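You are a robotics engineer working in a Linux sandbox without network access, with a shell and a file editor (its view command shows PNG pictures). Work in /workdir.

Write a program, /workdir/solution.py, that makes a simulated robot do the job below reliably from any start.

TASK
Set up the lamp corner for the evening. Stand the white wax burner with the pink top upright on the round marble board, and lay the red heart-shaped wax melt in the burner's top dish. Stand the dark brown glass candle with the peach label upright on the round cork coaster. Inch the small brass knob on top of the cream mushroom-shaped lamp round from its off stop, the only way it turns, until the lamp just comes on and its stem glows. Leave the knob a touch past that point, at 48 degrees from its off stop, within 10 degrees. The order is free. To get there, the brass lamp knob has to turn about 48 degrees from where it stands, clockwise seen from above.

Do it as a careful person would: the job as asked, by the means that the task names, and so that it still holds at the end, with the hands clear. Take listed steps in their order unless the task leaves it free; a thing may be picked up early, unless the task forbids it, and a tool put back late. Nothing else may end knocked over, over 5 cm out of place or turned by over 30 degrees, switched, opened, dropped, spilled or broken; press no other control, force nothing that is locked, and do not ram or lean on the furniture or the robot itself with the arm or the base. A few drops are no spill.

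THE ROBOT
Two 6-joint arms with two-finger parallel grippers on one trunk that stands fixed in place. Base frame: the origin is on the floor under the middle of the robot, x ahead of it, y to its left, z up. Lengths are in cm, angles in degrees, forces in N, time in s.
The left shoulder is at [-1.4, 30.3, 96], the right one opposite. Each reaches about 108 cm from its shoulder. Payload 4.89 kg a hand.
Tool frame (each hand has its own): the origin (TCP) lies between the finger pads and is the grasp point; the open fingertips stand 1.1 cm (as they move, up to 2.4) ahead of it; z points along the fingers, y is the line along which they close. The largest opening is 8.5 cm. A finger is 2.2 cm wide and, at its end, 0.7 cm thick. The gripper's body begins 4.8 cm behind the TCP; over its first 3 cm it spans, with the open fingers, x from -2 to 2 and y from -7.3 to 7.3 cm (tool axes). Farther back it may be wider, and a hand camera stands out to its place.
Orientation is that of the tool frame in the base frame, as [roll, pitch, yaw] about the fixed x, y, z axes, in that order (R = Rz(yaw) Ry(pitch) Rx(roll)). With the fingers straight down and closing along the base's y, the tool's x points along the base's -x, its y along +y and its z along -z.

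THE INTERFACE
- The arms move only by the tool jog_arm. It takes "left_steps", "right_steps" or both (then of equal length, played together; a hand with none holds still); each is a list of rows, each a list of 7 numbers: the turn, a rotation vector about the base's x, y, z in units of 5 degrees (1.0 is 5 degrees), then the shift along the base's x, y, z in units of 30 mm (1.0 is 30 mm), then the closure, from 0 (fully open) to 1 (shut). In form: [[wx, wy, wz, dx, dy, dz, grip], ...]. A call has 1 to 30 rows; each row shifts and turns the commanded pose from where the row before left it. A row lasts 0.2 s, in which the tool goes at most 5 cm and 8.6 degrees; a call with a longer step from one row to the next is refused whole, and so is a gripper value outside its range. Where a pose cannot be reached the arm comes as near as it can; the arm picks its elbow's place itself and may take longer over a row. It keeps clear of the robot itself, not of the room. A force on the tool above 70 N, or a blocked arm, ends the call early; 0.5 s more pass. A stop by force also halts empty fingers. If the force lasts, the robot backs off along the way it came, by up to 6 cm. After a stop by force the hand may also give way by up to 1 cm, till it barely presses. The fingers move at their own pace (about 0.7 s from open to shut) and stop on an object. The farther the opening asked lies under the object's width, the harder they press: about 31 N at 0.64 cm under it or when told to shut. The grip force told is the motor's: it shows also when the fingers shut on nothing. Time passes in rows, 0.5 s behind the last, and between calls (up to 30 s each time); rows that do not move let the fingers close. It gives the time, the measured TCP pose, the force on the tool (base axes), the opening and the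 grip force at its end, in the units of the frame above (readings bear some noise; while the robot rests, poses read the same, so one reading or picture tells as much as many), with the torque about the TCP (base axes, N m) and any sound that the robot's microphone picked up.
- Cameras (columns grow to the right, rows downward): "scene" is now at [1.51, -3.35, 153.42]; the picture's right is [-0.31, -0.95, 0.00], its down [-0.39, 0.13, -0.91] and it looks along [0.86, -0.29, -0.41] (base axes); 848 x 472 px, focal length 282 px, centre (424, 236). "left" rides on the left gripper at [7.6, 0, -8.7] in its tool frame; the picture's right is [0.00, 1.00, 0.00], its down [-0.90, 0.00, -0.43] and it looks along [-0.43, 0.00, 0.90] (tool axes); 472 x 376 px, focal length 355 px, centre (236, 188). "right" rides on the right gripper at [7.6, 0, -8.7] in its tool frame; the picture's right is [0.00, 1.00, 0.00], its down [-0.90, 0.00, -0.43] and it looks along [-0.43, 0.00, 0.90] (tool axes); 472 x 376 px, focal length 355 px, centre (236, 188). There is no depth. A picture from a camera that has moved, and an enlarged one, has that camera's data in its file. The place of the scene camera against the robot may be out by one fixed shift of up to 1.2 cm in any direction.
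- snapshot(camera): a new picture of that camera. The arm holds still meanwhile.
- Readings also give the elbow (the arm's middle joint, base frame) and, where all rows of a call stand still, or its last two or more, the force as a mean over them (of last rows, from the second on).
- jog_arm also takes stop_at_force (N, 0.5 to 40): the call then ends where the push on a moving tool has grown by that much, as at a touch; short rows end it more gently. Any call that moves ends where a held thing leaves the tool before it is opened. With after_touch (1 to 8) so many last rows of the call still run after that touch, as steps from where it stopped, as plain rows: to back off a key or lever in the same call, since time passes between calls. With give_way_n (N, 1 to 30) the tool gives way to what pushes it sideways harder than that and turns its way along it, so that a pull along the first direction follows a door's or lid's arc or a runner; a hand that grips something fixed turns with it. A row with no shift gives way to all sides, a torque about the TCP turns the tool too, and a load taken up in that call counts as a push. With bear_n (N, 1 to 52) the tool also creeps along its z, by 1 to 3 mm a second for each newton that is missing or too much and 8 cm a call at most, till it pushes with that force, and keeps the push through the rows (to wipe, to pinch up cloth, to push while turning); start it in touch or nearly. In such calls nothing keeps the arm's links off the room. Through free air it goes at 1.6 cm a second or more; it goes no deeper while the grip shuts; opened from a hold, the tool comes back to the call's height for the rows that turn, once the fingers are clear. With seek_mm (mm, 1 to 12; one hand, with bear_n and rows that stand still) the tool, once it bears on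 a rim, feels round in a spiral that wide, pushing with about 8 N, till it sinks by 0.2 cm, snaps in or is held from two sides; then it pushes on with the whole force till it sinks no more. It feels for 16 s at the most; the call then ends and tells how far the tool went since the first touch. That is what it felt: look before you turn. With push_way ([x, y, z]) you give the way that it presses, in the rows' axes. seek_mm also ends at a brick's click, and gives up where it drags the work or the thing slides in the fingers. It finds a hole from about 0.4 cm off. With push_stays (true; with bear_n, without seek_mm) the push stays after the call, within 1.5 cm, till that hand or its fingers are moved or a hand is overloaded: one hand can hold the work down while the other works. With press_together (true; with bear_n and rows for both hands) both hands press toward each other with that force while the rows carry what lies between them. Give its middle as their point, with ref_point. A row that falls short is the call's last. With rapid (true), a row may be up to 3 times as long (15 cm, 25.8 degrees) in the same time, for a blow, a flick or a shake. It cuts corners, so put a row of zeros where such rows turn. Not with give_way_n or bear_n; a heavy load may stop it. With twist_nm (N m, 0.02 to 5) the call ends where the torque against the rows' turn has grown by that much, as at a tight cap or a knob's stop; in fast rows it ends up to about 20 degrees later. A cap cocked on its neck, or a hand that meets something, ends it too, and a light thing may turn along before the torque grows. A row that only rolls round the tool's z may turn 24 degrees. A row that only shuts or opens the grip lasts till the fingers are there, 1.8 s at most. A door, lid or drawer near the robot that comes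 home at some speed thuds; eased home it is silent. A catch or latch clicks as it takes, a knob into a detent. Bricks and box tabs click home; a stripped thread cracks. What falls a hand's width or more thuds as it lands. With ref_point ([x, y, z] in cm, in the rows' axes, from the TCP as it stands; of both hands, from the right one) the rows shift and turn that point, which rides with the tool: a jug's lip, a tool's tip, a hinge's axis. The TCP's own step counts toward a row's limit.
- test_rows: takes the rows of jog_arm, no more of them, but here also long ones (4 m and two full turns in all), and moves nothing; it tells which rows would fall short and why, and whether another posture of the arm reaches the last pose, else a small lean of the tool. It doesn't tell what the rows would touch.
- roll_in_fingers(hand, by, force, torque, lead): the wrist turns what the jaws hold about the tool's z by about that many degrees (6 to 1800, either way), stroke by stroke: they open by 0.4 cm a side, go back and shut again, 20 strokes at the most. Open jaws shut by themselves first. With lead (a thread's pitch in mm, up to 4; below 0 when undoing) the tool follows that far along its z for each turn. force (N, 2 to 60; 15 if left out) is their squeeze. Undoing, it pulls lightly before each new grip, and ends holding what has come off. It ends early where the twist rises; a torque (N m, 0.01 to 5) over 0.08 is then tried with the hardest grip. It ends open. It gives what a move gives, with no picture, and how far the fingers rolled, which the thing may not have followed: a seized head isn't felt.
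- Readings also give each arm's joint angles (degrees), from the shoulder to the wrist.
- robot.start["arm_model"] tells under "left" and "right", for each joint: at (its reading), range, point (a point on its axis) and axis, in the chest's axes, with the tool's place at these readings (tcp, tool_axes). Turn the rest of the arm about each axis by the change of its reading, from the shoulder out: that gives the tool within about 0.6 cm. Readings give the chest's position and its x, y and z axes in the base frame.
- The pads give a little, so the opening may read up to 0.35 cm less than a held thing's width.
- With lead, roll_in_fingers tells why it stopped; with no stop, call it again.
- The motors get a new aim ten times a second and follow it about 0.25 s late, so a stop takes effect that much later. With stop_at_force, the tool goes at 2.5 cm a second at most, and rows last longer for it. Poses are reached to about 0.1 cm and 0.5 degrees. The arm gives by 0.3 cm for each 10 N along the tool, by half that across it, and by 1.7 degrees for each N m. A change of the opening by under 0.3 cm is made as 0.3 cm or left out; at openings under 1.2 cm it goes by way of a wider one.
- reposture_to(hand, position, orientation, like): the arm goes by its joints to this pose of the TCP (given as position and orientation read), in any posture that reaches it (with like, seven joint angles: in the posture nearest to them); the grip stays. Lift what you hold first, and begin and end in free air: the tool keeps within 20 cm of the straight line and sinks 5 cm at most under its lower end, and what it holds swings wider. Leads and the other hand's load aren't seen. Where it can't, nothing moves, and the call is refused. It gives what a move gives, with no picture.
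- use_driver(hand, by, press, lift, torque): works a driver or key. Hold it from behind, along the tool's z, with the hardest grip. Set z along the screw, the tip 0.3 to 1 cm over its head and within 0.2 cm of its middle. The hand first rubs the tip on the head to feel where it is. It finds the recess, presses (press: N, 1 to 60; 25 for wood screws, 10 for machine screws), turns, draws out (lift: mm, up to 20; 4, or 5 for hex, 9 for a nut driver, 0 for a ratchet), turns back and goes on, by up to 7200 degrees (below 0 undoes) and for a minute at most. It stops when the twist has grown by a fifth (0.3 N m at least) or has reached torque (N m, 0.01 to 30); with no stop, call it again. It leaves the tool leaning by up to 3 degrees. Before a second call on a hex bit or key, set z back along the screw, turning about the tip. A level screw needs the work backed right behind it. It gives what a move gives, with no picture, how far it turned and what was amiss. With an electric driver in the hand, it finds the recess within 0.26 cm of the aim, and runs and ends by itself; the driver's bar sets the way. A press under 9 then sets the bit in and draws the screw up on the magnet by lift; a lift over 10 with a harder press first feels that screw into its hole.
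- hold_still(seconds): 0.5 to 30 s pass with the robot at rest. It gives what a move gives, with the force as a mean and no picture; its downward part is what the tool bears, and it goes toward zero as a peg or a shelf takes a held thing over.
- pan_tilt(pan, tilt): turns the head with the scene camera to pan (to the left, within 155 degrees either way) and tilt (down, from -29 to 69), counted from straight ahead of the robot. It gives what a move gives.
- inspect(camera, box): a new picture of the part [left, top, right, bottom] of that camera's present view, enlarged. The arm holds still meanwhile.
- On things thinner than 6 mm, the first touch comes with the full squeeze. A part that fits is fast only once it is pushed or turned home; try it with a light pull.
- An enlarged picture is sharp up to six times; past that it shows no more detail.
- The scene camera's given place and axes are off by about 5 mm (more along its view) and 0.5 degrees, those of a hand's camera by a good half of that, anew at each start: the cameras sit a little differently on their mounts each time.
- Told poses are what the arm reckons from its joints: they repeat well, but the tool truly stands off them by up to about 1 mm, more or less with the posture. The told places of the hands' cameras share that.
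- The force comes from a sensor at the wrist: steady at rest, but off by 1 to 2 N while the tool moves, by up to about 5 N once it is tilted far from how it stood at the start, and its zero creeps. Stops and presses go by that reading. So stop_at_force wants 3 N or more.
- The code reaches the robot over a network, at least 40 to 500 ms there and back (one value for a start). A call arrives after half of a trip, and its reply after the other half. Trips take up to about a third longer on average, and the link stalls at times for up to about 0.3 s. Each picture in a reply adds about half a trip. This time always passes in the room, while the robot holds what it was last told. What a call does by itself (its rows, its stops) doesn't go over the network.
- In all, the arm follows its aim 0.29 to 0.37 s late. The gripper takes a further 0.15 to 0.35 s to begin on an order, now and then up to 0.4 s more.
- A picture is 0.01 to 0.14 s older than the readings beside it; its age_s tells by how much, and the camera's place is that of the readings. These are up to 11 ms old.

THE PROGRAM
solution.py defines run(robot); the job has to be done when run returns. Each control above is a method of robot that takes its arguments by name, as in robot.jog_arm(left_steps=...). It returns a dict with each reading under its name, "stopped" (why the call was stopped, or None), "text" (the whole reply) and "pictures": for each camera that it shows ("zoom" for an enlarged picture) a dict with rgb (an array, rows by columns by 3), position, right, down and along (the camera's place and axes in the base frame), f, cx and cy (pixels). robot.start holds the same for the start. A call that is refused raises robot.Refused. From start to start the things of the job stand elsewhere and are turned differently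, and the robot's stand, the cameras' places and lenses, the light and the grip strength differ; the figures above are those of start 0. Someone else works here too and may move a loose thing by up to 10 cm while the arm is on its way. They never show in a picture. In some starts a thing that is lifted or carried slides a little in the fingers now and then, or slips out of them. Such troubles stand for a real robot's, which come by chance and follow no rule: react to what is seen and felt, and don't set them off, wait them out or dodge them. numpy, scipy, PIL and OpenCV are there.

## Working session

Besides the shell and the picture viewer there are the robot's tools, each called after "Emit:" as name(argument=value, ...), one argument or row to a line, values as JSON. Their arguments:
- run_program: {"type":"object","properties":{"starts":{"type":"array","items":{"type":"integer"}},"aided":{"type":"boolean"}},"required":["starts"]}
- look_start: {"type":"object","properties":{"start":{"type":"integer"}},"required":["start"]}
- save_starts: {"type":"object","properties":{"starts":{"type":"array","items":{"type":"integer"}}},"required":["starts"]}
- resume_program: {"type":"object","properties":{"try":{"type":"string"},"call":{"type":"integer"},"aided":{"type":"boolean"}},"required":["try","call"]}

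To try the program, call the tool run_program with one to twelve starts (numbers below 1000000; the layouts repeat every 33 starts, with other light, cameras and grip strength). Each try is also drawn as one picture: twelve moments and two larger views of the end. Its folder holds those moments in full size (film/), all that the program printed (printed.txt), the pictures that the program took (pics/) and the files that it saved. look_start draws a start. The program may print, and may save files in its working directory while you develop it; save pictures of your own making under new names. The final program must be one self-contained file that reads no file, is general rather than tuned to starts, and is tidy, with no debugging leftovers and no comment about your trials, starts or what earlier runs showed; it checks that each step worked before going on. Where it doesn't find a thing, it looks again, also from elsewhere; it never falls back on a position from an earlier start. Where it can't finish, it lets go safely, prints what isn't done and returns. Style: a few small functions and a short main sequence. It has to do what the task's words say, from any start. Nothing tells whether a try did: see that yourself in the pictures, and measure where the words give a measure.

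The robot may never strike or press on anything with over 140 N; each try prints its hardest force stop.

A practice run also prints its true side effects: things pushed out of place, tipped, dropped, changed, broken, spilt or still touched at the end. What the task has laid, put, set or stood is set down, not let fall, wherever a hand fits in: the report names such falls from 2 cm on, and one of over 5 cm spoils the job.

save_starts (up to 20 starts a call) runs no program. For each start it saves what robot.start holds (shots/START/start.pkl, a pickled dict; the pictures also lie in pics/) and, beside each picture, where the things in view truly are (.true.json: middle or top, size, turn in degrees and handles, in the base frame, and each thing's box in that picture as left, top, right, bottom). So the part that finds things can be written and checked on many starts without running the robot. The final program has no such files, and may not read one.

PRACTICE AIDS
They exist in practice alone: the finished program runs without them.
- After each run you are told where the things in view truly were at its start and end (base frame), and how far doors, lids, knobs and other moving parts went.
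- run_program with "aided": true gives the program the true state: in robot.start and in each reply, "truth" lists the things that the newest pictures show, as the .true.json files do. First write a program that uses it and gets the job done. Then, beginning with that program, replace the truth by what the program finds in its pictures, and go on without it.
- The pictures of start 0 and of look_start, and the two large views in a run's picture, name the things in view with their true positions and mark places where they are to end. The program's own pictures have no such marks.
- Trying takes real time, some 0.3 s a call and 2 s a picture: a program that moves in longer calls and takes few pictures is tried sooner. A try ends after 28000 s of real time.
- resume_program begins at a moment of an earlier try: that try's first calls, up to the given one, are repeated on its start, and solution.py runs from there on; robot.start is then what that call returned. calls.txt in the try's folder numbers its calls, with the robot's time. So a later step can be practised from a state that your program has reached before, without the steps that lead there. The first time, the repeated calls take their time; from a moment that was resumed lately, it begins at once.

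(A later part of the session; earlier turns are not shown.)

```bash
cd /workdir && wc dev/*.py && cat dev/main.py
```

```text
   37   100  1906 dev/base.py
   49   148  2566 dev/calib.py
   39   131  2386 dev/calib2.py
    8    31   466 dev/data.py
   56   363  2890 dev/debug.py
   29    50  1271 dev/e1.py
   67   180  3643 dev/e2.py
   38    92  2102 dev/e3.py
  722  4367 35503 dev/main.py
   89   598  4926 dev/see.py
   14    43   643 dev/sheet.py
   37   136  2408 dev/test_see.py
   25    75  1229 dev/tools.py
 1210  6314 61939 total
"""Set up the lamp corner: burner on the board, melt in the burner, candle on the coaster, lamp on.

Lengths are in cm and angles in degrees, in the base frame. A thing's place is the middle of its foot.
"""
from collections import namedtuple
from itertools import product

import cv2
import numpy as np
from scipy.ndimage import map_coordinates
from scipy.spatial.transform import Rotation

X, Y, Z = np.eye(3)
COUNTER = 91.0
WORK_MIDDLE, WORK_HALF = np.array([82.0, -18.0, COUNTER]), np.array([30.0, 48.0])
SCENE_VIEWS = ([[54, 26, 91], [54, -6, 91], [104, 30, 102], [104, -14, 102]],
               [[54, 0, 91], [54, -32, 91], [104, -4, 102], [104, -45, 102]],
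               [[56, -22, 91], [56, -58, 91], [100, -20, 129], [100, -62, 129]])
SCENE_ERROR = 4.5
KNOB_GOAL, KNOB_STROKE, KNOB_TOP, KNOB_TILT = 48.0, 25.0, 32.0, 70.0

# Outer shapes as upright cylinders (radius, bottom, top), and tops to stand on (radius, height).
SHAPES = {"board": [(12.6, 0, 1.6)], "pot": [(7.2, 0, 9.6)], "coaster": [(4.6, 0, 0.6)],
          "burner": [(4.3, 0, 10.5)], "candle": [(3.2, 0, 7.2)], "melt": [(1.7, 0, 1.2)], "mug": [(6.5, 0, 9.5)],
          "lamp": [(4.0, 0, 22), (15.5, 21, 26), (12, 26, 29), (7, 29, 32)]}
TOPS = {"burner": (3.0, 8.4), "board": (12.6, 1.6), "coaster": (4.6, 0.6)}
STANDS_ON = {"melt": ("burner", "board", "coaster"), "burner": ("board", "coaster"),
             "candle": ("board", "coaster"), "pot": ("board",)}
# Opening on the way in, and the least and most that it reads with the thing held.
JAWS = {"burner": (2.3, 0.25, 1.0), "melt": (5.2, 1.0, 3.5), "candle": (8.5, 5.5, 6.8), "lamp": (8.5, 5.2, 6.1)}
FULL_OPENING = 8.5
# Outline of a black finger pad of the open gripper, in the tool frame.
PAD = np.array([[1.1, 4.85, -2.72], [1.1, 4.33, -2.72], [1.1, 4.34, 0.62], [1.1, 4.1, 0.62],
                [-0.85, 4.25, 1.0], [-1.07, 4.25, 0.72], [-1.07, 4.25, -1.5]])

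Pose = namedtuple("Pose", "p R")
Grip = namedtuple("Grip", "tilt side")


class Trouble(Exception):
    """A step did not go as planned."""


# ---------------------------------------------------------------- geometry

def turn(axis, degrees):
    return cv2.Rodrigues(np.radians(degrees) * np.asarray(axis, float))[0]


def attitude(heading, tilt, spin=0):
    """Fingers leaning from straight down by tilt towards heading; spin 180 puts the camera on top."""
    return turn(Z, heading) @ turn(Y, -tilt) @ np.diag([-1.0, 1.0, -1.0]) @ turn(Z, spin)


def rotation_between(start, end):
    return Rotation.from_matrix(end @ start.T).as_rotvec(degrees=True)


def apart(a, b):
    return np.linalg.norm((np.asarray(a) - b)[..., :2], axis=-1)


def ramp(values, zero, one):
    return np.clip((values - zero) / (one - zero), 0, 1)


def shifted(pose, by):
    return Pose(pose.p + by, pose.R)


def poses_along(start, points, end_R, step):
    """Poses a row apart on the straight legs through the points, with a rest at each corner."""
    corners = np.array([start.p, *points])
    lengths = np.linalg.norm(np.diff(corners, axis=0), axis=1) + 1e-6
    shares = np.r_[0, np.cumsum(lengths)] / lengths.sum()
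    swing = rotation_between(start.R, end_R)
    poses = []
    for i, length in enumerate(lengths):
        rows = max(length / step, np.linalg.norm(swing) * (shares[i + 1] - shares[i]) / 7)
        for t in [*np.linspace(0, 1, int(rows) + 2)[1:], 1]:
            poses.append(Pose(corners[i] + t * (corners[i + 1] - corners[i]),
                              turn(swing, shares[i] + t * (shares[i + 1] - shares[i])) @ start.R))
    return poses


# ---------------------------------------------------------------- seeing

def project(picture, points):
    d = np.asarray(points, float) - picture["position"]
    depth = np.maximum(d @ picture["along"], 1e-3)
    return np.stack([picture["cx"] + picture["f"] * (d @ picture["right"]) / depth,
                     picture["cy"] + picture["f"] * (d @ picture["down"]) / depth], -1)


def colours(picture):
    """Per pixel: how far it belongs to each colour class (0 to 1), and logarithmic brightness."""
    if "colours" not in picture:
        rgb = cv2.GaussianBlur(picture["rgb"].astype(np.float32), (0, 0), 0.7) / 255
        hue, sat, val = cv2.split(cv2.cvtColor(rgb, cv2.COLOR_RGB2HSV))
        hue = (hue + 90) % 360 - 90
        lit, log = ramp(val, 0.06, 0.12), np.log(rgb + 0.04)
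        rosy = ramp(hue, 17, 10) * ramp(hue, -45, -30) * ramp(sat, 0.25, 0.38) * lit
        picture["colours"] = {
            "rosy": rosy,
            "red": rosy * ramp(sat, 0.6, 0.74),
            "wood": ramp(hue, 10, 17) * ramp(hue, 44, 36) * ramp(sat, 0.38, 0.52) * lit,
            "yellow": ramp(hue, 30, 36) * ramp(hue, 75, 62) * ramp(sat, 0.45, 0.6) * lit,
            "teal": ramp(hue, 120, 145) * ramp(hue, 215, 195) * ramp(sat, 0.25, 0.4) * lit,
            "grey": ramp(sat, 0.58, 0.45) * lit,
            "cool": np.clip(log[..., 1] - log[..., 0], -0.7, 0),
            "light": log[..., 0],
            "log": log,
            "seen": np.ones_like(val)}
    return picture["colours"]


class TopView:
    """A picture redrawn on level planes. Each measure is a map over the places where a thing might stand."""

    def __init__(self, picture, middle, half, cell):
        self.picture, self.floor, self.cell = picture, middle[2], cell
        xs, ys = (m + np.arange(-h, h + cell / 2, cell) for m, h in zip(middle, np.broadcast_to(half, 2)))
        self.places = np.stack(np.meshgrid(xs, ys, [self.floor], indexing="ij"), -1)[:, :, 0]
        self.pixels = {}

    def layer(self, colour, height):
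        if height not in self.pixels:
            self.pixels[height] = project(self.picture, self.places + height * Z).astype(np.float32) - 0.5
        border = cv2.BORDER_REPLICATE if colour in ("cool", "light", "log") else cv2.BORDER_CONSTANT
        return cv2.remap(colours(self.picture)[colour], self.pixels[height], None, cv2.INTER_LINEAR, borderMode=border)

    def band(self, inner, outer):
        n = int(outer / self.cell) + 1
        x, y = np.mgrid[-n:n + 1, -n:n + 1] * self.cell
        r, soft = np.hypot(x, y), self.cell / 2
        weight = ramp(outer - r, -soft, soft) * ramp(r - inner, -soft, soft)
        return weight / weight.sum(), np.arctan2(y, x)

    def ring(self, colour, height, inner, outer):
        """Mean of the colour between two radii."""
        return cv2.filter2D(self.layer(colour, height), -1, self.band(inner, outer)[0])

    def step(self, colour, height, radius, width=0.4):
        """How much more of the colour lies just inside the radius than just outside."""
        return self.ring(colour, height, radius - width, radius) - self.ring(colour, height, radius, radius + width)

    def circle(self, height, radius):
        """How much of a circle is drawn by edges of any colour."""
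        layer = self.layer("log", height)
        gx, gy = (cv2.Sobel(layer, -1, *order) / (8 * self.cell) for order in ((0, 1), (1, 0)))
        xx, yy, xy = ((a * b).sum(-1) for a, b in ((gx, gx), (gy, gy), (gx, gy)))
        weight, angle = self.band(radius - 0.06, radius + 0.06)
        return (cv2.filter2D((xx - yy) / (xx + yy + 0.6), -1, weight * np.cos(2 * angle))
                + cv2.filter2D(2 * xy / (xx + yy + 0.6), -1, weight * np.sin(2 * angle)))


def like_board(v):
    outline = v.step("grey", 1.6, 12.5) + v.circle(1.6, 12.5)
    return outline * ramp(v.ring("grey", 1.6, 0, 12), 0.15, 0.35) * ramp(v.ring("wood", 0, 13.5, 15), 0.2, 0.5)


def like_pot(v):
    rim = v.ring("rosy", 9.2, 6.7, 7.1)
    outline = rim - (v.ring("rosy", 9.2, 6.0, 6.5) + v.ring("rosy", 9.2, 7.3, 7.8)) / 2 + v.circle(9.2, 7.1)
    return outline * ramp(rim, 0.1, 0.4) * ramp(v.ring("grey", 9.2, 0, 6), 0.2, 0.5)


def like_coaster(v):
    line = v.ring("cool", 0.6, 3.72, 3.98)
    contrast = np.minimum(line - v.ring("cool", 0.6, 3.3, 3.6), line - v.ring("cool", 0.6, 4.1, 4.45))
    return 9 * contrast * ramp(v.ring("wood", 0.6, 4.1, 4.5), 0.2, 0.5)


def like_burner(v):
    outline = v.step("rosy", 10.5, 4.25) + v.step("rosy", 6.1, 4.2) + v.step("yellow", 8.4, 2.83) + v.circle(10.5, 4.25)
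    return outline / 2 * ramp(v.ring("yellow", 8.4, 1.5, 2.8), 0.03, 0.15) * ramp(v.ring("rosy", 10.5, 3.8, 4.2), 0.3, 0.6)


def like_candle(v):
    outline = v.circle(7.2, 2.8) + v.circle(5.8, 2.5) + v.circle(0.2, 3.15) - v.step("light", 7.2, 2.8, 0.25)
    dark = v.ring("light", 5.0, 3.5, 5.5) - v.ring("light", 6.2, 2.6, 3.1)
    return (outline / 2 * ramp(v.ring("grey", 5.8, 0, 2.4), 0.2, 0.5) * ramp(dark, 0, 0.3)
            * ramp(v.ring("wood", 3.0, 4.5, 6.0), 0.15, 0.45))


def like_melt(v):
    return v.ring("red", 0.6, 0, 1.3) - 1.5 * v.ring("rosy", 0.6, 2.0, 2.6) - (1 - v.ring("seen", 0.6, 2.0, 2.6))


def like_mug(v):
    return 1.5 * v.ring("teal", 4.0, 0, 4.2)


def like_lamp(v):
    knob = v.step("yellow", KNOB_TOP, 2.65, 0.3) + v.step("yellow", KNOB_TOP - 1.5, 2.85, 0.3)
    return 2 * knob * ramp(v.ring("yellow", 31.2, 0, 2.5), 0.3, 0.6) * ramp(v.ring("grey", 29, 5, 9), 0.2, 0.5)


LIKENESS = {"board": like_board, "pot": like_pot, "coaster": like_coaster, "burner": like_burner,
            "candle": like_candle, "melt": like_melt, "mug": like_mug, "lamp": like_lamp}
LIKE_ENOUGH = 0.4


def best_match(name, picture, middle, radius, cell):
    """The score and the place of the best likeness within the radius round middle, at its height."""
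    view = TopView(picture, middle, radius + SHAPES[name][0][0] + 6, cell)
    allowed = (apart(view.places, middle) <= radius) & (abs(view.places - WORK_MIDDLE)[..., :2] < WORK_HALF).all(-1)
    scores = np.where(allowed, LIKENESS[name](view), 0)
    best = np.unravel_index(scores.argmax(), scores.shape)
    return scores[best], view.places[best]


def find(name, pictures, regions):
    """The thing's place in the first region (middle, radius) where one of the pictures shows it, or None."""
    for middle, radius in regions:
        matches = [(*best_match(name, picture, middle, radius, 0.2), picture) for picture in pictures]
        score, place, picture = max(matches, key=lambda match: match[0])
        if score > LIKE_ENOUGH:
            return best_match(name, picture, place, 0.4, 0.05)[1]
    return None


def mount_error(picture, pose):
    """How far a hand camera sits off its told place (tool axes), from where it sees the open fingers."""
    light, shift = colours(picture)["light"], np.zeros(3)
    shares = np.linspace(0.2, 0.8, 6)[:, None, None, None]
    for step, pixels in ((0.12, 1.7), (0.02, 0.9)):
        shifts, score = shift + np.mgrid[-10:11, -10:11, -10:11].reshape(3, -1).T * step, 0
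        for pad in (PAD, PAD[::-1] * [1, -1, 1]):
            corners = project(picture, pose.p + (pad - shifts[:, None]) @ pose.R.T) - 0.5
            sides = np.diff(corners, axis=1)
            out = sides[..., ::-1] * [-pixels, pixels] / np.linalg.norm(sides, axis=-1, keepdims=True)
            edge = corners[:, :-1] + shares * sides
            outer, inner = (map_coordinates(light, (edge + s * out).T[::-1], order=1) for s in (1, -1))
            score = score + np.tanh(2 * (outer - inner)).mean((0, 2)) / 2
        shift = shifts[score.argmax()]
    return shift if score.max() > 0.4 else None


def melt_outline(picture, place):
    """Points round the melt's footprint."""
    view = TopView(picture, place, 2.4, 0.04)
    inside = np.minimum(view.layer("red", 0.15), view.layer("red", 1.05)) > 0.4
    contours = cv2.findContours(inside.astype(np.uint8), cv2.RETR_EXTERNAL, cv2.CHAIN_APPROX_NONE)[0]
    if not contours:
        raise Trouble("the melt's outline is not clear")
    columns, rows = max(contours, key=cv2.contourArea)[:, 0].T
    return view.places[rows, columns]


def pointer_bearing(picture, lamp):
    """Direction of the dark line on the knob, counted clockwise from above."""
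    angles, radii = np.radians(np.arange(360.0)), np.linspace(1.0, 2.2, 13)[:, None, None]
    points = lamp + KNOB_TOP * Z + radii * np.stack([np.cos(angles), -np.sin(angles), 0 * angles], -1)
    light = map_coordinates(colours(picture)["light"], (project(picture, points) - 0.5).T[::-1], order=1).mean(1)
    dark = np.median(light) - light
    if dark.max() < 0.2:
        raise Trouble("the knob's pointer is not to be seen")
    return np.angle(np.sum(np.maximum(dark - dark.max() / 2, 0) * np.exp(1j * angles)), deg=True)


def stem_glow(picture, lamp):
    """Logarithm of how much brighter the lamp's stem is than its shade."""
    to_camera = (picture["position"] - lamp) * [1, 1, 0] / apart(picture["position"], lamp)
    light = colours(picture)["light"]
    stem, shade = (np.median(map_coordinates(light, project(picture, lamp + out * to_camera + heights[:, None] * Z).T[::-1], order=1))
                   for out, heights in ((3, np.linspace(6, 12, 9)), (12, np.linspace(23, 26, 9))))
    return stem - shade


# ---------------------------------------------------------------- arms

class Hand:
    """One arm with its gripper and camera: readings, kinematics and plain moves."""

    def __init__(self, robot, side):
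        self.robot, self.side, self.reply = robot, side, robot.start
        model = robot.start["arm_model"][side]
        self.moving = np.any(model["axis"], axis=1)
        self.axes, self.pivots, self.zero, self.limits = (
            np.array(model[key], float)[self.moving] for key in ("axis", "point", "at", "range"))
        self.axes /= np.linalg.norm(self.axes, axis=1, keepdims=True)
        self.pivots += robot.start["chest position"]
        self.tool = Pose(np.add(model["tcp"], robot.start["chest position"]), np.transpose(model["tool_axes"]))
        outward = np.sign(self.pivots[0, 1])
        self.parked = Pose(self.pivots[0] + [26, 10 * outward, 32], attitude(0, 0))
        self.jaw, self.load, self.camera_shift = FULL_OPENING, None, None

    def read(self, key):
        return np.array(self.reply[f"{self.side}_{key}"])

    @property
    def pose(self):
        return Pose(self.read("position"), Rotation.from_euler("xyz", self.read("orientation"), degrees=True).as_matrix())

    def bearing(self, point):
        return np.degrees(np.arctan2(*(point - self.pivots[0])[1::-1]))

    def forward(self, joints):
        """The tool's pose, and the joints' pivots and axes."""
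        R, t, pivots, axes = np.eye(3), np.zeros(3), [], []
        for axis, pivot, angle in zip(self.axes, self.pivots, joints - self.zero):
            pivots.append(R @ pivot + t)
            axes.append(R @ axis)
            R = R @ turn(axis, angle)
            t = pivots[-1] - R @ pivot
        return Pose(R @ self.tool.p + t, R @ self.tool.R), np.array(pivots), np.array(axes)
< truncated lines 323-440 >
...lace = self.locate(name, pictures)
            if place is not None and (name not in self.at or apart(place, self.at[name]) > SCENE_ERROR * (1 + (name == "lamp"))):
                self.at[name] = place
        return pictures

    def glance(self, hand, *wanted):
        """Update the things near the hand's camera; a wanted one that is not there is forgotten."""
        picture = hand.picture()
        for name in LIKENESS:
            near = name not in self.at or apart(self.at[name], hand.pose.p) < 32
            if name != hand.load and (name in wanted or near and name != "lamp"):
                place = self.locate(name, [picture], 13)
                if place is not None:
                    self.at[name] = place
                elif name in wanted:
                    self.at.pop(name, None)
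                    raise Trouble(f"the {name} is not where it was seen")
        return picture

    def look_from_above(self, point, distance, *wanted):
        """Bring a hand camera over the point."""
        for tilt, hand in product((0, 12, 24, 36), sorted(self.hands, key=lambda hand: apart(hand.pivots[0], point) + 12 * (hand.side == "left"))):
            R = attitude(hand.bearing(point), tilt)
            pose = Pose(point - R @ [-3 + tilt / 6, 0, distance], R)
            if self.clearance(hand, [pose], fresh=True) > 2:
                self.take_turn(hand)
                self.travel(hand, pose)
                return self.glance(hand, *wanted)
        raise Trouble("no hand can be brought over the place to look")

    def look_at(self, name):
        """Measure a thing's place from close by, searching the counter for it if need be."""
        for x, y in product((68, 90), (-12, 10, -34)):
            if name not in self.at:
                self.look_from_above(np.array([x, y, COUNTER]), 32)
        if name not in self.at:
            raise Trouble(f"the {name} is nowhere to be seen")
        distance = {"board": 30, "burner": 24, "candle": 22}.get(name, 19)
        return self.look_from_above(self.at[name], distance, name)

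    def clearance(self, hand, poses, ignore=(), jaw=None, fresh=False):
        """The least gap between the arm with its load and the things along the poses; -inf if out of reach."""
        shapes = np.array([(*self.at[name][:2], radius, self.at[name][2] + bottom, self.at[name][2] + top)
                           for name in self.at if name != hand.load and name not in ignore
                           for radius, bottom, top in SHAPES[name]] or [(0, 0, 0, 0, 0)])
        joints, least = hand.zero if fresh else hand.read("joint angles")[hand.moving], np.inf
        for pose in poses:
            joints = hand.solve(pose, joints)
            if joints is None:
                return -np.inf
            middles, radii = hand.balls(pose, joints, float(hand.read("opening")) if jaw is None else jaw)
            widths = np.zeros_like(radii)
            least = min(least, (middles[10:, 2] - radii[10:] - COUNTER).min())
            if hand.load:
                middles = np.vstack([middles, pose.p + pose.R @ hand.foot])
                radii, widths = np.r_[radii, 0], np.r_[widths, SHAPES[hand.load][0][0]]
            beside = np.linalg.norm(middles[:, None, :2] - shapes[:, :2], axis=-1) - shapes[:, 2] - widths[:, None]
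            over = np.maximum(middles[:, None, 2] - shapes[:, 4], shapes[:, 3] - middles[:, None, 2])
            least = min(least, (np.hypot(np.maximum(beside, 0), np.maximum(over, 0)) - radii[:, None]).min())
        return least

    def take_way(self, hand, goal, ways, step, room):
        """Follow the first of the ways (lists of via points) that has the room, or else the widest."""
        room = min(room, self.clearance(hand, [hand.pose]) - 0.15, self.clearance(hand, [goal]) - 0.15)
        widest, chosen = min(0.4, room), None
        for way in ways:
            poses = poses_along(hand.pose, [*way, goal.p], goal.R, step)
            gap = self.clearance(hand, poses)
            if gap > widest:
                widest, chosen = gap, poses
                if gap >= room:
                    break
        if chosen is None:
            raise Trouble(f"the {hand.side} arm has no clear way")
        if not hand.follow(chosen):
            raise Trouble(f"the {hand.side} arm was stopped: {hand.reply['stopped']}")

    def travel(self, hand, goal):
        """Move the empty hand, by way of higher and nearer points if things are in the way."""
        start = hand.pose
        ways = [[]] + [[pose.p + up * Z - back * turn(Z, hand.bearing(pose.p))[:, 0] for pose in (start, goal)]
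                       for up, back in ((6, 3), (12, 8), (4, 14), (20, 16), (10, 28))]
        self.take_way(hand, goal, ways, 4.0, 4.0)

    def carry(self, hand, goal):
        """Move the load low over the counter, round things rather than over them, and rise late."""
        a, b = hand.pose.p, goal.p
        across = np.cross(Z, b - a) / max(apart(a, b), 1e-6)
        bends = [a + (b - a) * [share, share, 0] + aside * across
                 for aside in (0, 5, -5, 10, -10, 16, -16) for share in (0.7, 0.5, 0.3, 0.85, 0.15, 0)]
        ways = [[bend, np.r_[bend[:2], b[2]]] for bend in bends if bend[0] > min(a[0], b[0], 68) - 0.1]
        ways += [[np.r_[p[:2], max(a[2], b[2]) + up] for p in (a, b)] for up in (2, 6, 10)]
        self.take_way(hand, goal, ways, 2.0, 2.0)

    def park(self, hands=None):
        for hand in hands or self.hands:
            if np.linalg.norm(hand.pose.p - hand.parked.p) > 1:
                if hand.pose.R[2, 0] > 0.3:
                    self.travel(hand, Pose(hand.parked.p + 24 * X, attitude(0, 20, 90)))
                self.travel(hand, hand.parked)

    def take_turn(self, hand):
        self.park([other for other in self.hands if other is not hand])

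    def best_heading(self, hand, name, place, grip, ignore, rise, outline=None):
        """The cost and the heading of the best way to have the hand on the thing at this place."""
        best = (np.inf, None)
        for offset in sorted(range(-75, 76, 15), key=abs):
            cost, heading = abs(offset) / 10, hand.bearing(place) + offset
            pose = grip_pose(name, place, heading, grip)
            if outline is not None:
                across = outline @ pose.R[:, 1]
                cost += 8 * abs((outline[across.argmax()] - outline[across.argmin()]) @ turn(Z, heading)[:, 0])
            if cost < best[0]:
                gap = self.clearance(hand, [pose, shifted(pose, rise * Z), hover_pose(pose)], ignore, JAWS[name][0], fresh=True)
                if gap > 0.5:
                    best = min(best, (cost + 15 * max(0, 2.5 - gap), heading))
        return best

    def plan(self, name, support, spot, outline):
        """The hand, the grip and the headings with which the thing is best taken and set down."""
        under = [top for top in STANDS_ON[name] if top in self.at and apart(self.at[top], self.at[name]) < TOPS[top][0]]
        rider = ["melt"] if name == "burner" and "melt" in self.at and apart(self.at["melt"], self.at[name]) < 3 else []
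        best = (np.inf,)
        for tilt, hand, side in product(range(0, 56, 5), self.hands, (1, -1) if name == "burner" else (0,)):
            grip = Grip(tilt, side)
            if tilt / 2 < best[0]:
                cost_to, to = self.best_heading(hand, name, spot, grip, [name, support, *rider], 2.5)
                if tilt / 2 + cost_to < best[0]:
                    cost_from, start = self.best_heading(hand, name, self.at[name], grip, [name, *under, *rider], 3.5, outline)
                    best = min(best, (tilt / 2 + cost_to + cost_from, hand, grip, start, to), key=lambda plan: plan[0])
        if best[0] == np.inf:
            raise Trouble(f"no hand can bring the {name} to the {support}")
        return best[1:]

    def pick_up(self, hand, name, heading, grip):
        expected = self.at[name]
        self.take_turn(hand)
        self.travel(hand, hover_pose(grip_pose(name, expected, heading, grip)))
        picture = self.glance(hand, name)
        if apart(self.at[name], expected) > 1.5:
            raise Trouble(f"the {name} has been moved")
        if name == "melt":
            outline = melt_outline(picture, self.at[name]) @ turn(Z, heading)
            self.at[name] = turn(Z, heading) @ (outline.max(0) + outline.min(0)) / 2
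        pose = grip_pose(name, self.at[name], heading, grip)
        hand.jaw = JAWS[name][0]
        hand.go(shifted(pose, (6 if name == "candle" else 3.5) * Z))
        if hand.feel_down(pose) > 0.5:
            raise Trouble(f"the fingers met something on their way to the {name}")
        hand.set_jaw(0)
        if not hand.holds(name):
            raise Trouble(f"the fingers missed the {name}")
        hand.load, hand.foot = name, (self.at[name] - hand.pose.p) @ hand.pose.R
        hand.go(shifted(hand.pose, (3.5 if name == "burner" else 2.8) * Z), 0.8)

    def set_down(self, hand, name, support, spot_on, heading, grip):
        """Carry the load over its spot, look whether that is still there, and lower it till it stands."""
        above = {"burner": 1.9, "candle": 2.2, "melt": 3.8}[name]
        for _ in range(3):
            spot = spot_on(self)
            self.carry(hand, grip_pose(name, spot + above * Z, heading, grip))
            self.glance(hand, *([support] if support != "board" else []))
            if apart(spot_on(self), spot) < 1.0:
                break
        spot = spot_on(self)
        hand.go(grip_pose(name, spot + (above - 1) * Z, heading, grip), 0.8)
        hand.feel_down(grip_pose(name, spot - 0.8 * Z, heading, grip), 0.3)
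        self.at[name] = spot
        self.let_go(hand)
        self.glance(hand, name)

    def let_go(self, hand):
        """Lower what is held till it stands, open the fingers, and draw the hand up and back."""
        name, hand.load = hand.load, None
        opening = float(hand.read("opening"))
        hand.set_jaw(max(hand.jaw, min(opening + 0.9, 5) if name == "melt" else JAWS[name][0] if name else opening + 1.5))
        pose = hand.pose
        hand.go(shifted(pose, 3.5 * Z), 1.0)
        hand.jaw = FULL_OPENING
        hand.go(hover_pose(pose))

    def recover(self):
        """After trouble: put down what is still held and get the hands free."""
        for hand in self.hands:
            if hand.load and hand.holds(hand.load):
                hand.feel_down(shifted(hand.pose, (COUNTER - 0.8 - (hand.pose.p + hand.pose.R @ hand.foot)[2]) * Z))
            else:
                hand.load = None
            if hand.jaw < FULL_OPENING or hand.pose.p[2] < COUNTER + 14:
                self.let_go(hand)


# ---------------------------------------------------------------- the steps

def spot_on_board(corner):
    """The most central place on the board that leaves a gap to the pot."""
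    offsets = np.mgrid[-7:7.1:0.25, -7:7.1:0.25, 0:1].reshape(3, -1).T
    places = corner.top_of("board") + offsets[np.argsort(abs(offsets).max(1) + 0.1 * apart(offsets, 0 * Z))]
    return places[np.argmax(apart(places, corner.at["pot"]) > 13.6)] if "pot" in corner.at else places[0]


def put(corner, name, support, spot_on, tolerance):
    """Bring the thing onto its support; tell whether it stood there already."""
    corner.look_at(support)
    picture = corner.look_at(name)
    if abs(corner.at[name][2] - corner.top_of(support)[2]) < 0.1 and apart(corner.at[name], corner.at[support]) < tolerance:
        return True
    outline = melt_outline(picture, corner.at[name]) if name == "melt" else None
    hand, grip, heading_from, heading_to = corner.plan(name, support, spot_on(corner), outline)
    corner.pick_up(hand, name, heading_from, grip)
    corner.set_down(hand, name, support, spot_on, heading_to, grip)
    return False


def stand_burner(corner):
    return put(corner, "burner", "board", spot_on_board, 7.5)


def lay_melt(corner):
    return put(corner, "melt", "burner", lambda corner: corner.top_of("burner"), 2.2)


def stand_candle(corner):
    return put(corner, "candle", "coaster", lambda corner: corner.top_of("coaster"), 1.2)


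def knob_pose(corner, hand, heading, back=0.0, up=0.0):
    R = attitude(hand.bearing(corner.at["lamp"]) + heading, KNOB_TILT, 180)
    return Pose(corner.at["lamp"] + (KNOB_TOP + 0.15 + up) * Z - back * R[:, 2], R)


def knob_angle(corner, hand):
    """Look at the knob from close by; tell how far it stands from its off stop."""
    hand.go(knob_pose(corner, hand, 22, 6, 3.5), 3.0)
    bearing = pointer_bearing(corner.glance(hand, "lamp"), corner.at["lamp"])
    if corner.off_bearing is None:
        corner.off_bearing = bearing
    return (bearing - corner.off_bearing + 180) % 360 - 180


def inch_knob(corner, hand, by):
    """One stroke: take the knob by its sides and swing the hand slowly round the knob's axis."""
    heading = 22 + by / 2
    hand.go(knob_pose(corner, hand, heading, 0, 2.2))
    if hand.feel_down(knob_pose(corner, hand, heading)) < 0.4:
        hand.set_jaw(0)
        if hand.holds("lamp"):
            rows = int(abs(by) / 2) + 1
            hand.jog([(-by / rows * Z, 0 * Z)] * rows, twist_nm=0.8)
        hand.set_jaw(FULL_OPENING)
    hand.go(shifted(hand.pose, 2.2 * Z), 1.0)


def light_lamp(corner):
    """Inch the knob to its goal; tell whether it stood there already."""
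    hand = corner.hands[0]
    if "lamp" not in corner.at:
        raise Trouble("the lamp is nowhere to be seen")
    corner.take_turn(hand)
    corner.travel(hand, Pose(hand.parked.p + 24 * X, attitude(0, 20, 90)))
    corner.travel(hand, knob_pose(corner, hand, 22, 22, 6))
    corner.glance(hand, "lamp")
    for stroke in range(6):
        missing = KNOB_GOAL - knob_angle(corner, hand)
        if abs(missing) < 4:
            break
        inch_knob(corner, hand, np.clip(missing, -KNOB_STROKE, KNOB_STROKE))
    hand.go(knob_pose(corner, hand, 22, 22, 6), 3.0)
    return stroke == 0


STEPS = {"the burner is not on the board": stand_burner, "the melt is not in the burner's dish": lay_melt,
         "the candle is not on the coaster": stand_candle, "the lamp's knob is not at its goal": light_lamp}


def attempt(corner, step):
    """Work on a step till a look confirms it; tell how many rounds of work it took, or None."""
    for rounds in range(5):
        try:
            corner.survey()
            if step(corner):
                return rounds
        except (Trouble, corner.robot.Refused) as trouble:
            print(f"Trying again: {trouble}")
            corner.recover()
    return None


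def run(robot):
    corner = Corner(robot)
    for _ in range(3):
        results = {failing: attempt(corner, step) for failing, step in STEPS.items()}
        if not any(results.values()):
            break
    corner.park()
    undone = [failing for failing, result in results.items() if result is None]
    print("Not done: " + "; ".join(undone) if undone else "The lamp corner is set up.")
```

```bash
cd /workdir && cat dev/debug.py; ls runs | tail -30
```

```text
# ======== debug wrapper
import traceback, pickle, time as _time
_run = run
_LOG = []
class _Spy:
    def __init__(s, robot): s._r = robot; s.start = robot.start; s.Refused = robot.Refused; s.n = 0; s.truth = {}; s.t = 0
    def __getattr__(s, k):
        f = getattr(s._r, k)
        def g(**kw):
            r = f(**kw); s.n += 1; s.t = r.get('time', s.t)
            if r.get('stopped') and 'as much as was asked' not in r['stopped']: print(f'  [{s.n}] STOPPED', r['stopped'][:150])
            for line in r['text'].split('\n'):
                if 'sound' in line or 'heard' in line: print(f'  [{s.n}] SOUND', line[:150])
            if r.get('pictures'):
                s.last = r.get('truth', [])
                for t in s.last: s.truth[t['name']] = t
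            return r
        return g
_N = {'board': 'marble board', 'pot': 'striped pot', 'coaster': 'cork coaster', 'burner': 'wax burner', 'candle': 'jar candle', 'melt': 'wax melt', 'lamp': 'brass lamp knob'}
def _f(v): return np.array2string(np.asarray(v, float), precision=2, suppress_small=True)
def _wrap(cls, name, after=None, before=None):
    f = getattr(cls, name)
    def g(self, *a, **k):
        if before: before(self, *a)
        r = f(self, *a, **k)
        if after: after(self, r, *a)
        return r
    setattr(cls, name, g)
def _state(c, names):
    out = []
    for n in names:
        if n not in c.at: out.append(f'{n} ?'); continue
        t = {x['name']: x for x in c.robot.last}.get(_N.get(n))
        s = f'{n} {_f(c.at[n])}'
        if t: s += f" err{_f(c.at[n][:2] - t.get('centre', t.get('top'))[:2])}" + (f" tilt{t['tilt']}" if t.get('tilt') else '') + (f" now{t['now']}" if 'now' in t else '')
        out.append(s)
    return '; '.join(out)
def _held(c, h):
    t = {x['name']: x for x in c.robot.last}.get(_N.get(h.load))
    if not t: return ''
    return f" HELD centre-foot {_f(np.array(t['centre']) - (h.pose.p + h.pose.R @ h.foot))} tilt {t.get('tilt')}"
_wrap(Corner, 'survey', lambda c, r: print(f'[{c.robot.n} {c.robot.t}s] survey', ' '.join(f'{n}{_f(np.round(c.at[n],1))}' for n in c.at)))
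_wrap(Corner, 'glance', lambda c, r, h, *w: print(f'  [{c.robot.n}] glance', h.side, _state(c, w), _held(c, h)))
_wrap(Corner, 'plan', lambda c, r, n, *a: print(f'  [{c.robot.n}] PLAN', n, r[0].side, r[1], round(r[2]), round(r[3])))
_wrap(Hand, 'feel_down', lambda h, r, *a: print(f'  [{h.robot.n}] feel_down left {r:.2f} F', h.read('force')))
_wrap(Hand, 'set_jaw', lambda h, r, w: w == 0 and print(f'  [{h.robot.n}] shut', h.read('opening'), h.read('grasp_force'), 'F', h.read('force')))
_ka = knob_angle
def knob_angle(c, h):
    r = _ka(c, h); print('  knob', round(r, 1)); return r
def run(robot):
    t = _time.process_time()
    try: _run(_Spy(robot))
    except Exception: traceback.print_exc(); print(traceback.format_exc()); raise
    print('cpu', round(_time.process_time() - t))
002_start0
003_start0
004_start0
005_start1
005_start10
005_start11
005_start12
005_start2
005_start3
005_start4
005_start5
005_start6
005_start7
005_start8
005_start9
```

```bash
cd /workdir && sed -n 275,425p dev/main.py
```

```text
    def __init__(self, robot, side):
        self.robot, self.side, self.reply = robot, side, robot.start
        model = robot.start["arm_model"][side]
        self.moving = np.any(model["axis"], axis=1)
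        self.axes, self.pivots, self.zero, self.limits = (
            np.array(model[key], float)[self.moving] for key in ("axis", "point", "at", "range"))
        self.axes /= np.linalg.norm(self.axes, axis=1, keepdims=True)
        self.pivots += robot.start["chest position"]
        self.tool = Pose(np.add(model["tcp"], robot.start["chest position"]), np.transpose(model["tool_axes"]))
        outward = np.sign(self.pivots[0, 1])
        self.parked = Pose(self.pivots[0] + [26, 10 * outward, 32], attitude(0, 0))
        self.jaw, self.load, self.camera_shift = FULL_OPENING, None, None

    def read(self, key):
        return np.array(self.reply[f"{self.side}_{key}"])

    @property
    def pose(self):
        return Pose(self.read("position"), Rotation.from_euler("xyz", self.read("orientation"), degrees=True).as_matrix())

    def bearing(self, point):
        return np.degrees(np.arctan2(*(point - self.pivots[0])[1::-1]))

    def forward(self, joints):
        """The tool's pose, and the joints' pivots and axes."""
        R, t, pivots, axes = np.eye(3), np.zeros(3), [], []
        for axis, pivot, angle in zip(self.axes, self.pivots, joints - self.zero):
            pivots.append(R @ pivot + t)
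            axes.append(R @ axis)
            R = R @ turn(axis, angle)
            t = pivots[-1] - R @ pivot
        return Pose(R @ self.tool.p + t, R @ self.tool.R), np.array(pivots), np.array(axes)

    def solve(self, pose, joints):
        """Joint angles near the given ones that reach the pose with room to spare, or None."""
        for _ in range(25):
            now, pivots, axes = self.forward(joints)
            error = np.r_[pose.p - now.p, 25 * cv2.Rodrigues(pose.R @ now.R.T)[0].ravel()]
            if np.linalg.norm(error) < 0.05:
                spare = np.array([5, 5, 10, 5, 5, 1.5])
                within = (joints > self.limits[:, 0] + spare) & (joints < self.limits[:, 1] - spare)
                return joints if within.all() and 18 < joints[4] < 162 else None
            jacobian = np.c_[np.cross(axes, now.p - pivots), 25 * axes].T
            change = np.degrees(np.linalg.solve(jacobian.T @ jacobian + 0.5 * np.eye(6), jacobian.T @ error))
            joints = joints + change * min(1, 25 / abs(change).max())
        return None

    def balls(self, pose, joints, jaw):
        """Balls (middles, radii) that cover the fingers, the gripper, the wrist and the forearm."""
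        pair = [(0, jaw / 2 + 0.5, 0.8, 1.2), (0, jaw / 2 + 0.6, -1.3, 1.3), (0, jaw / 2 + 1.4, -3.6, 1.7),
                (0, jaw / 4 + 3.2, -6, 2.1), (0, 4.6, -8.6, 2.2)]
        tool = np.array([*pair, *(np.array(pair) * [1, -1, 1, 1]), (0, 0, -7.6, 3), (0, 0, -11.5, 4.2), (0, 0, -16, 4.2),
                         (0, 0, -20, 4.4), (0, 0, -24.2, 6), (8.2, 0, -10.6, 2.3), (-4.4, 0, -11.5, 2.6)])
        pivots = self.forward(joints)[1]
        return (np.vstack([pose.p + tool[:, :3] @ pose.R.T, pivots[4], np.linspace(pivots[3], pivots[2], 6)]),
                np.r_[tool[:, 3], 6.8, 5.8, np.full(5, 5.0)])

    def jog(self, rows, **options):
        """Play rows of (turn in degrees, shift in cm); tell whether they ran to the end."""
        steps = [[*map(float, np.r_[swing / 5, shift / 3]), 1 - self.jaw / FULL_OPENING] for swing, shift in rows]
        self.reply = self.robot.jog_arm(**{f"{self.side}_steps": steps}, **options)
        if self.load and not self.holds(self.load):
            raise Trouble(f"the {self.load} slipped out of the fingers")
        return not self.reply["stopped"]

    def follow(self, poses, **options):
        for first in range(0, len(poses), 30):
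            part = [self.pose, *poses[first:first + 30]]
            if not self.jog([(rotation_between(a.R, b.R), b.p - a.p) for a, b in zip(part, part[1:])], **options):
                return False
        return True

    def go(self, pose, step=2.0):
        if not self.follow(poses_along(self.pose, [pose.p], pose.R, step)):
            raise Trouble(f"the {self.side} arm was stopped: {self.reply['stopped']}")

    def feel_down(self, pose, step=0.5):
        """Go towards the pose till something is touched twice; tell how much height was left."""
        for _ in range(2):
            if self.follow(poses_along(self.pose, [pose.p], pose.R, step), stop_at_force=4):
                break
        return self.pose.p[2] - pose.p[2]

    def set_jaw(self, opening):
        if opening != self.jaw:
            self.jaw = float(np.clip(opening, 0, FULL_OPENING))
            self.jog([(0 * Z, 0 * Z)])

    def holds(self, name):
        return JAWS[name][1] < self.read("opening") < JAWS[name][2]

    def picture(self):
        picture = dict(self.robot.snapshot(camera=self.side)["pictures"][self.side])
        if self.camera_shift is None and self.jaw == FULL_OPENING:
            self.camera_shift = mount_error(picture, self.pose)
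        if self.camera_shift is not None:
            picture["position"] = picture["position"] + self.pose.R @ self.camera_shift
        return picture


def grip_pose(name, place, heading, grip):
    """The candle is taken round its body, the melt by the fingertips, the burner by the wall of its dish."""
    R, lean = attitude(heading, grip.tilt), np.sin(np.radians(grip.tilt))
    if name == "candle":
        return Pose(place + 4.5 * Z, R)
    floor = place + (TOPS["burner"][1] + 0.1) * Z + 4.0 * grip.side * R[:, 1] if name == "burner" else place
    tip = floor + (0.2 + 1.1 * lean) * Z + 1.15 * lean * turn(Z, heading)[:, 0]
    return Pose(tip - 2.38 * R[:, 2], R)


def hover_pose(pose):
    """Above and behind a grip, with the thing in the camera's view."""
    return shifted(pose, -8 * pose.R[:, 2] + (3 + 5 * np.hypot(*pose.R[:2, 2])) * Z)


# ---------------------------------------------------------------- the corner

class Corner:
    """What is known of the things' places, and the moves among them."""

    def __init__(self, robot):
        self.robot, self.at = robot, {}
        self.hands = [Hand(robot, "right"), Hand(robot, "left")]
        self.off_bearing = self.dark_glow = None
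        robot.pan_tilt(pan=-10, tilt=32)

    def top_of(self, name):
        return self.at[name] + TOPS[name][1] * Z

    def locate(self, name, pictures, radius=None):
        """Look for the thing on the tops that it may stand on, then on the counter."""
        middle = self.at[name] if radius and name in self.at else WORK_MIDDLE
        radius = radius if radius and name in self.at else 57
        tops = [(self.top_of(top), TOPS[top][0]) for top in STANDS_ON.get(name, ())
                if top in self.at and apart(self.at[top], middle) < radius + TOPS[top][0]]
        return find(name, pictures, tops + [(np.r_[middle[:2], COUNTER], radius)])

    def scene_pictures(self):
        whole = self.robot.snapshot(camera="scene")["pictures"]["scene"]
        size = whole["rgb"].shape[1::-1]
        corners = [np.clip(project(whole, view), 0, size) for view in SCENE_VIEWS]
        return [dict(self.robot.inspect(camera="scene", box=[int(v) for v in (*c.min(0), *c.max(0))])["pictures"]["zoom"])
                for c in corners]

    def survey(self):
        """Park the arms and look over the counter from the head; closer sightings stand unless a thing has moved."""
        self.park()
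        pictures = self.scene_pictures()
        for name in LIKENESS:
            place = self.locate(name, pictures)
```

Emit:
run_program(
  starts=[0],
  aided=true,
)

```text
start 0: the program ran to its end; ended at 307 s after 182 calls; force stops 0; side effects: none; picture: runs/006_start0/film.png
truly, at the start (base frame, cm): wax burner middle [73.8, -19.4, 96.3], turned 86.0 degrees; marble board top [73.2, -42.5, 92.6], turned -180.0 degrees; wax melt middle [59.0, -22.4, 91.6], turned -69.0 degrees; wax burner dish top [73.8, -19.4, 99.4], turned 86.0 degrees; jar candle middle [64.3, -14.8, 94.6], turned 93.0 degrees; cork coaster middle [96.3, 8.8, 91.3], turned -1.0 degrees; brass lamp knob middle [99.3, -42.2, 122.2], turned to 0.0 degrees (shut 0.0, open 90.0)
truly, at the end (base frame, cm): wax burner middle [69.5, -37.8, 97.9], turned 75.0 degrees; marble board top [73.2, -42.5, 92.6], turned -180.0 degrees; wax melt middle [69.5, -37.7, 101.6], turned -86.0 degrees; wax burner dish top [69.5, -37.8, 101.0], turned 75.0 degrees; jar candle middle [96.4, 9.0, 95.2], turned 117.0 degrees; cork coaster middle [96.2, 8.8, 91.3], turned -1.0 degrees; brass lamp knob middle [99.3, -42.2, 122.2], turned to 49.3 degrees (shut 0.0, open 90.0)
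truly, parts that move: brass lamp knob turns from 0 (shut) to 90 (open) degrees: 0 at the start, 0 to 49.3 on the way, 49.3 at the end; speaker play button slides from 0 (shut) to 3 (open) mm: -0 at the start, -0 to -0 on the way, -0 at the end; volume down button slides from 0 (shut) to 3 (open) mm: -0 at the start, -0 to -0 on the way, -0 at the end; volume up button slides from 0 (shut) to 3 (open) mm: -0 at the start, -0 to -0 on the way, -0 at the end; pod lid turns from 0 (shut) to 95 (open) degrees: -0 at the start, -0 to -0 on the way, -0 at the end; long coffee button slides from 0 (shut) to 3 (open) mm: -0 at the start, -0 to -0 on the way, -0 at the end; espresso button slides from 0 (shut) to 3 (open) mm: -0 at the start, -0 to -0 on the way, -0 at the end
5s] survey board[ 72.9 -42.1  91. ] pot[ 76.6 -49.6  92.6] coaster[96.5  8.8 91. ] burner[ 69.5 -37.7  92.6] candle[96.4  9.  91.6] melt[ 69.6 -37.6 101. ] mug[89.4 23.7 91. ] lamp[104.8 -44.3  91. ]
  [110] glance right lamp [ 99.25 -42.25  91.  ] err[-0.05 -0.05] now0.0 
  [112] glance right lamp [ 99.15 -42.25  91.  ] err[-0.15 -0.05] now0.0 
  knob 0.0
  [114] feel_down left 0.03 F [ 0.3 -2.5  1.1]
  [115] shut 5.76 30.6 F [ 0.4 -2.2  1.4]
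  [120] glance right lamp [ 99.1 -42.3  91. ] err[-0.2 -0.1] now24.8 
  knob 23.2
  [122] feel_down left 0.01 F [ 0.7 -2.7  1.3]
  [123] shut 5.6 30.9 F [ 0.6 -4.5  1.2]
  [128] glance right lamp [ 99.1 -42.3  91. ] err[-0.2 -0.1] now49.3 
  knob 48.1
[135 222.2s] survey board[ 72.9 -42.1  91. ] pot[ 76.6 -49.6  92.6] coaster[96.5  8.8 91. ] burner[ 69.5 -37.7  92.6] candle[96.4  9.  91.6] melt[ 69.6 -37.6 101. ] mug[89.4 23.7 91. ] lamp[ 99.1 -42.3  91. ]
  [138] glance right lamp [ 99.1  -42.25  91.  ] err[-0.2  -0.05] now49.3 
  [140] glance right lamp [ 99.15 -42.25  91.  ] err[-0.15 -0.05] now49.3 
  knob 49.3
[147 245.1s] survey board[ 72.9 -42.1  91. ] pot[ 76.6 -49.6  92.6] coaster[96.5  8.8 91. ] burner[ 69.5 -37.7  92.6] candle[96.4  9.  91.6] melt[ 69.6 -37.6 101. ] mug[89.4 23.7 91. ] lamp[ 99.2 -42.2  91. ]
  [149] glance right board [ 72.85 -42.15  91.  ] err[-0.35  0.35] 
  [151] glance right burner [ 69.45 -37.75  92.6 ] err[-0.05  0.05] 
[156 257.2s] survey board[ 72.7 -42.2  91. ] pot[ 76.6 -49.6  92.6] coaster[96.5  8.8 91. ] burner[ 69.5 -37.7  92.6] candle[96.4  9.  91.6] melt[ 69.6 -37.7 101. ] mug[89.4 23.7 91. ] lamp[ 99.2 -42.2  91. ]
  [158] glance right burner [ 69.45 -37.7   92.6 ] err[-0.05  0.1 ] 
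  [160] glance right melt [ 69.55 -37.65 101.  ] err[0.05 0.05] 
[165 269.0s] survey board[ 72.7 -42.2  91. ] pot[ 76.5 -49.7  92.6] coaster[96.5  8.8 91. ] burner[ 69.5 -37.7  92.6] candle[96.4  9.  91.6] melt[ 69.6 -37.6 101. ] mug[89.4 23.7 91. ] lamp[ 99.2 -42.2  91. ]
  [167] glance left coaster [96.4   8.75 91.  ] err[ 0.2  -0.05] 
  [169] glance left candle [96.35  9.   91.6 ] err[-0.05  0.  ] 
[174 283.6s] survey board[ 72.7 -42.2  91. ] pot[ 76.5 -49.7  92.6] coaster[96.4  8.8 91. ] burner[ 69.5 -37.7  92.6] candle[96.4  9.  91.6] melt[ 69.6 -37.6 101. ] mug[89.4 23.7 91. ] lamp[ 99.2 -42.2  91. ]
  [177] glance right lamp [ 99.1 -42.3  91. ] err[-0.2 -0.1] now49.3 
  [179] glance right lamp [ 99.1  -42.25  91.  ] err[-0.2  -0.05] now49.3 
  knob 48.6
The lamp corner is set up.
cpu 58
```

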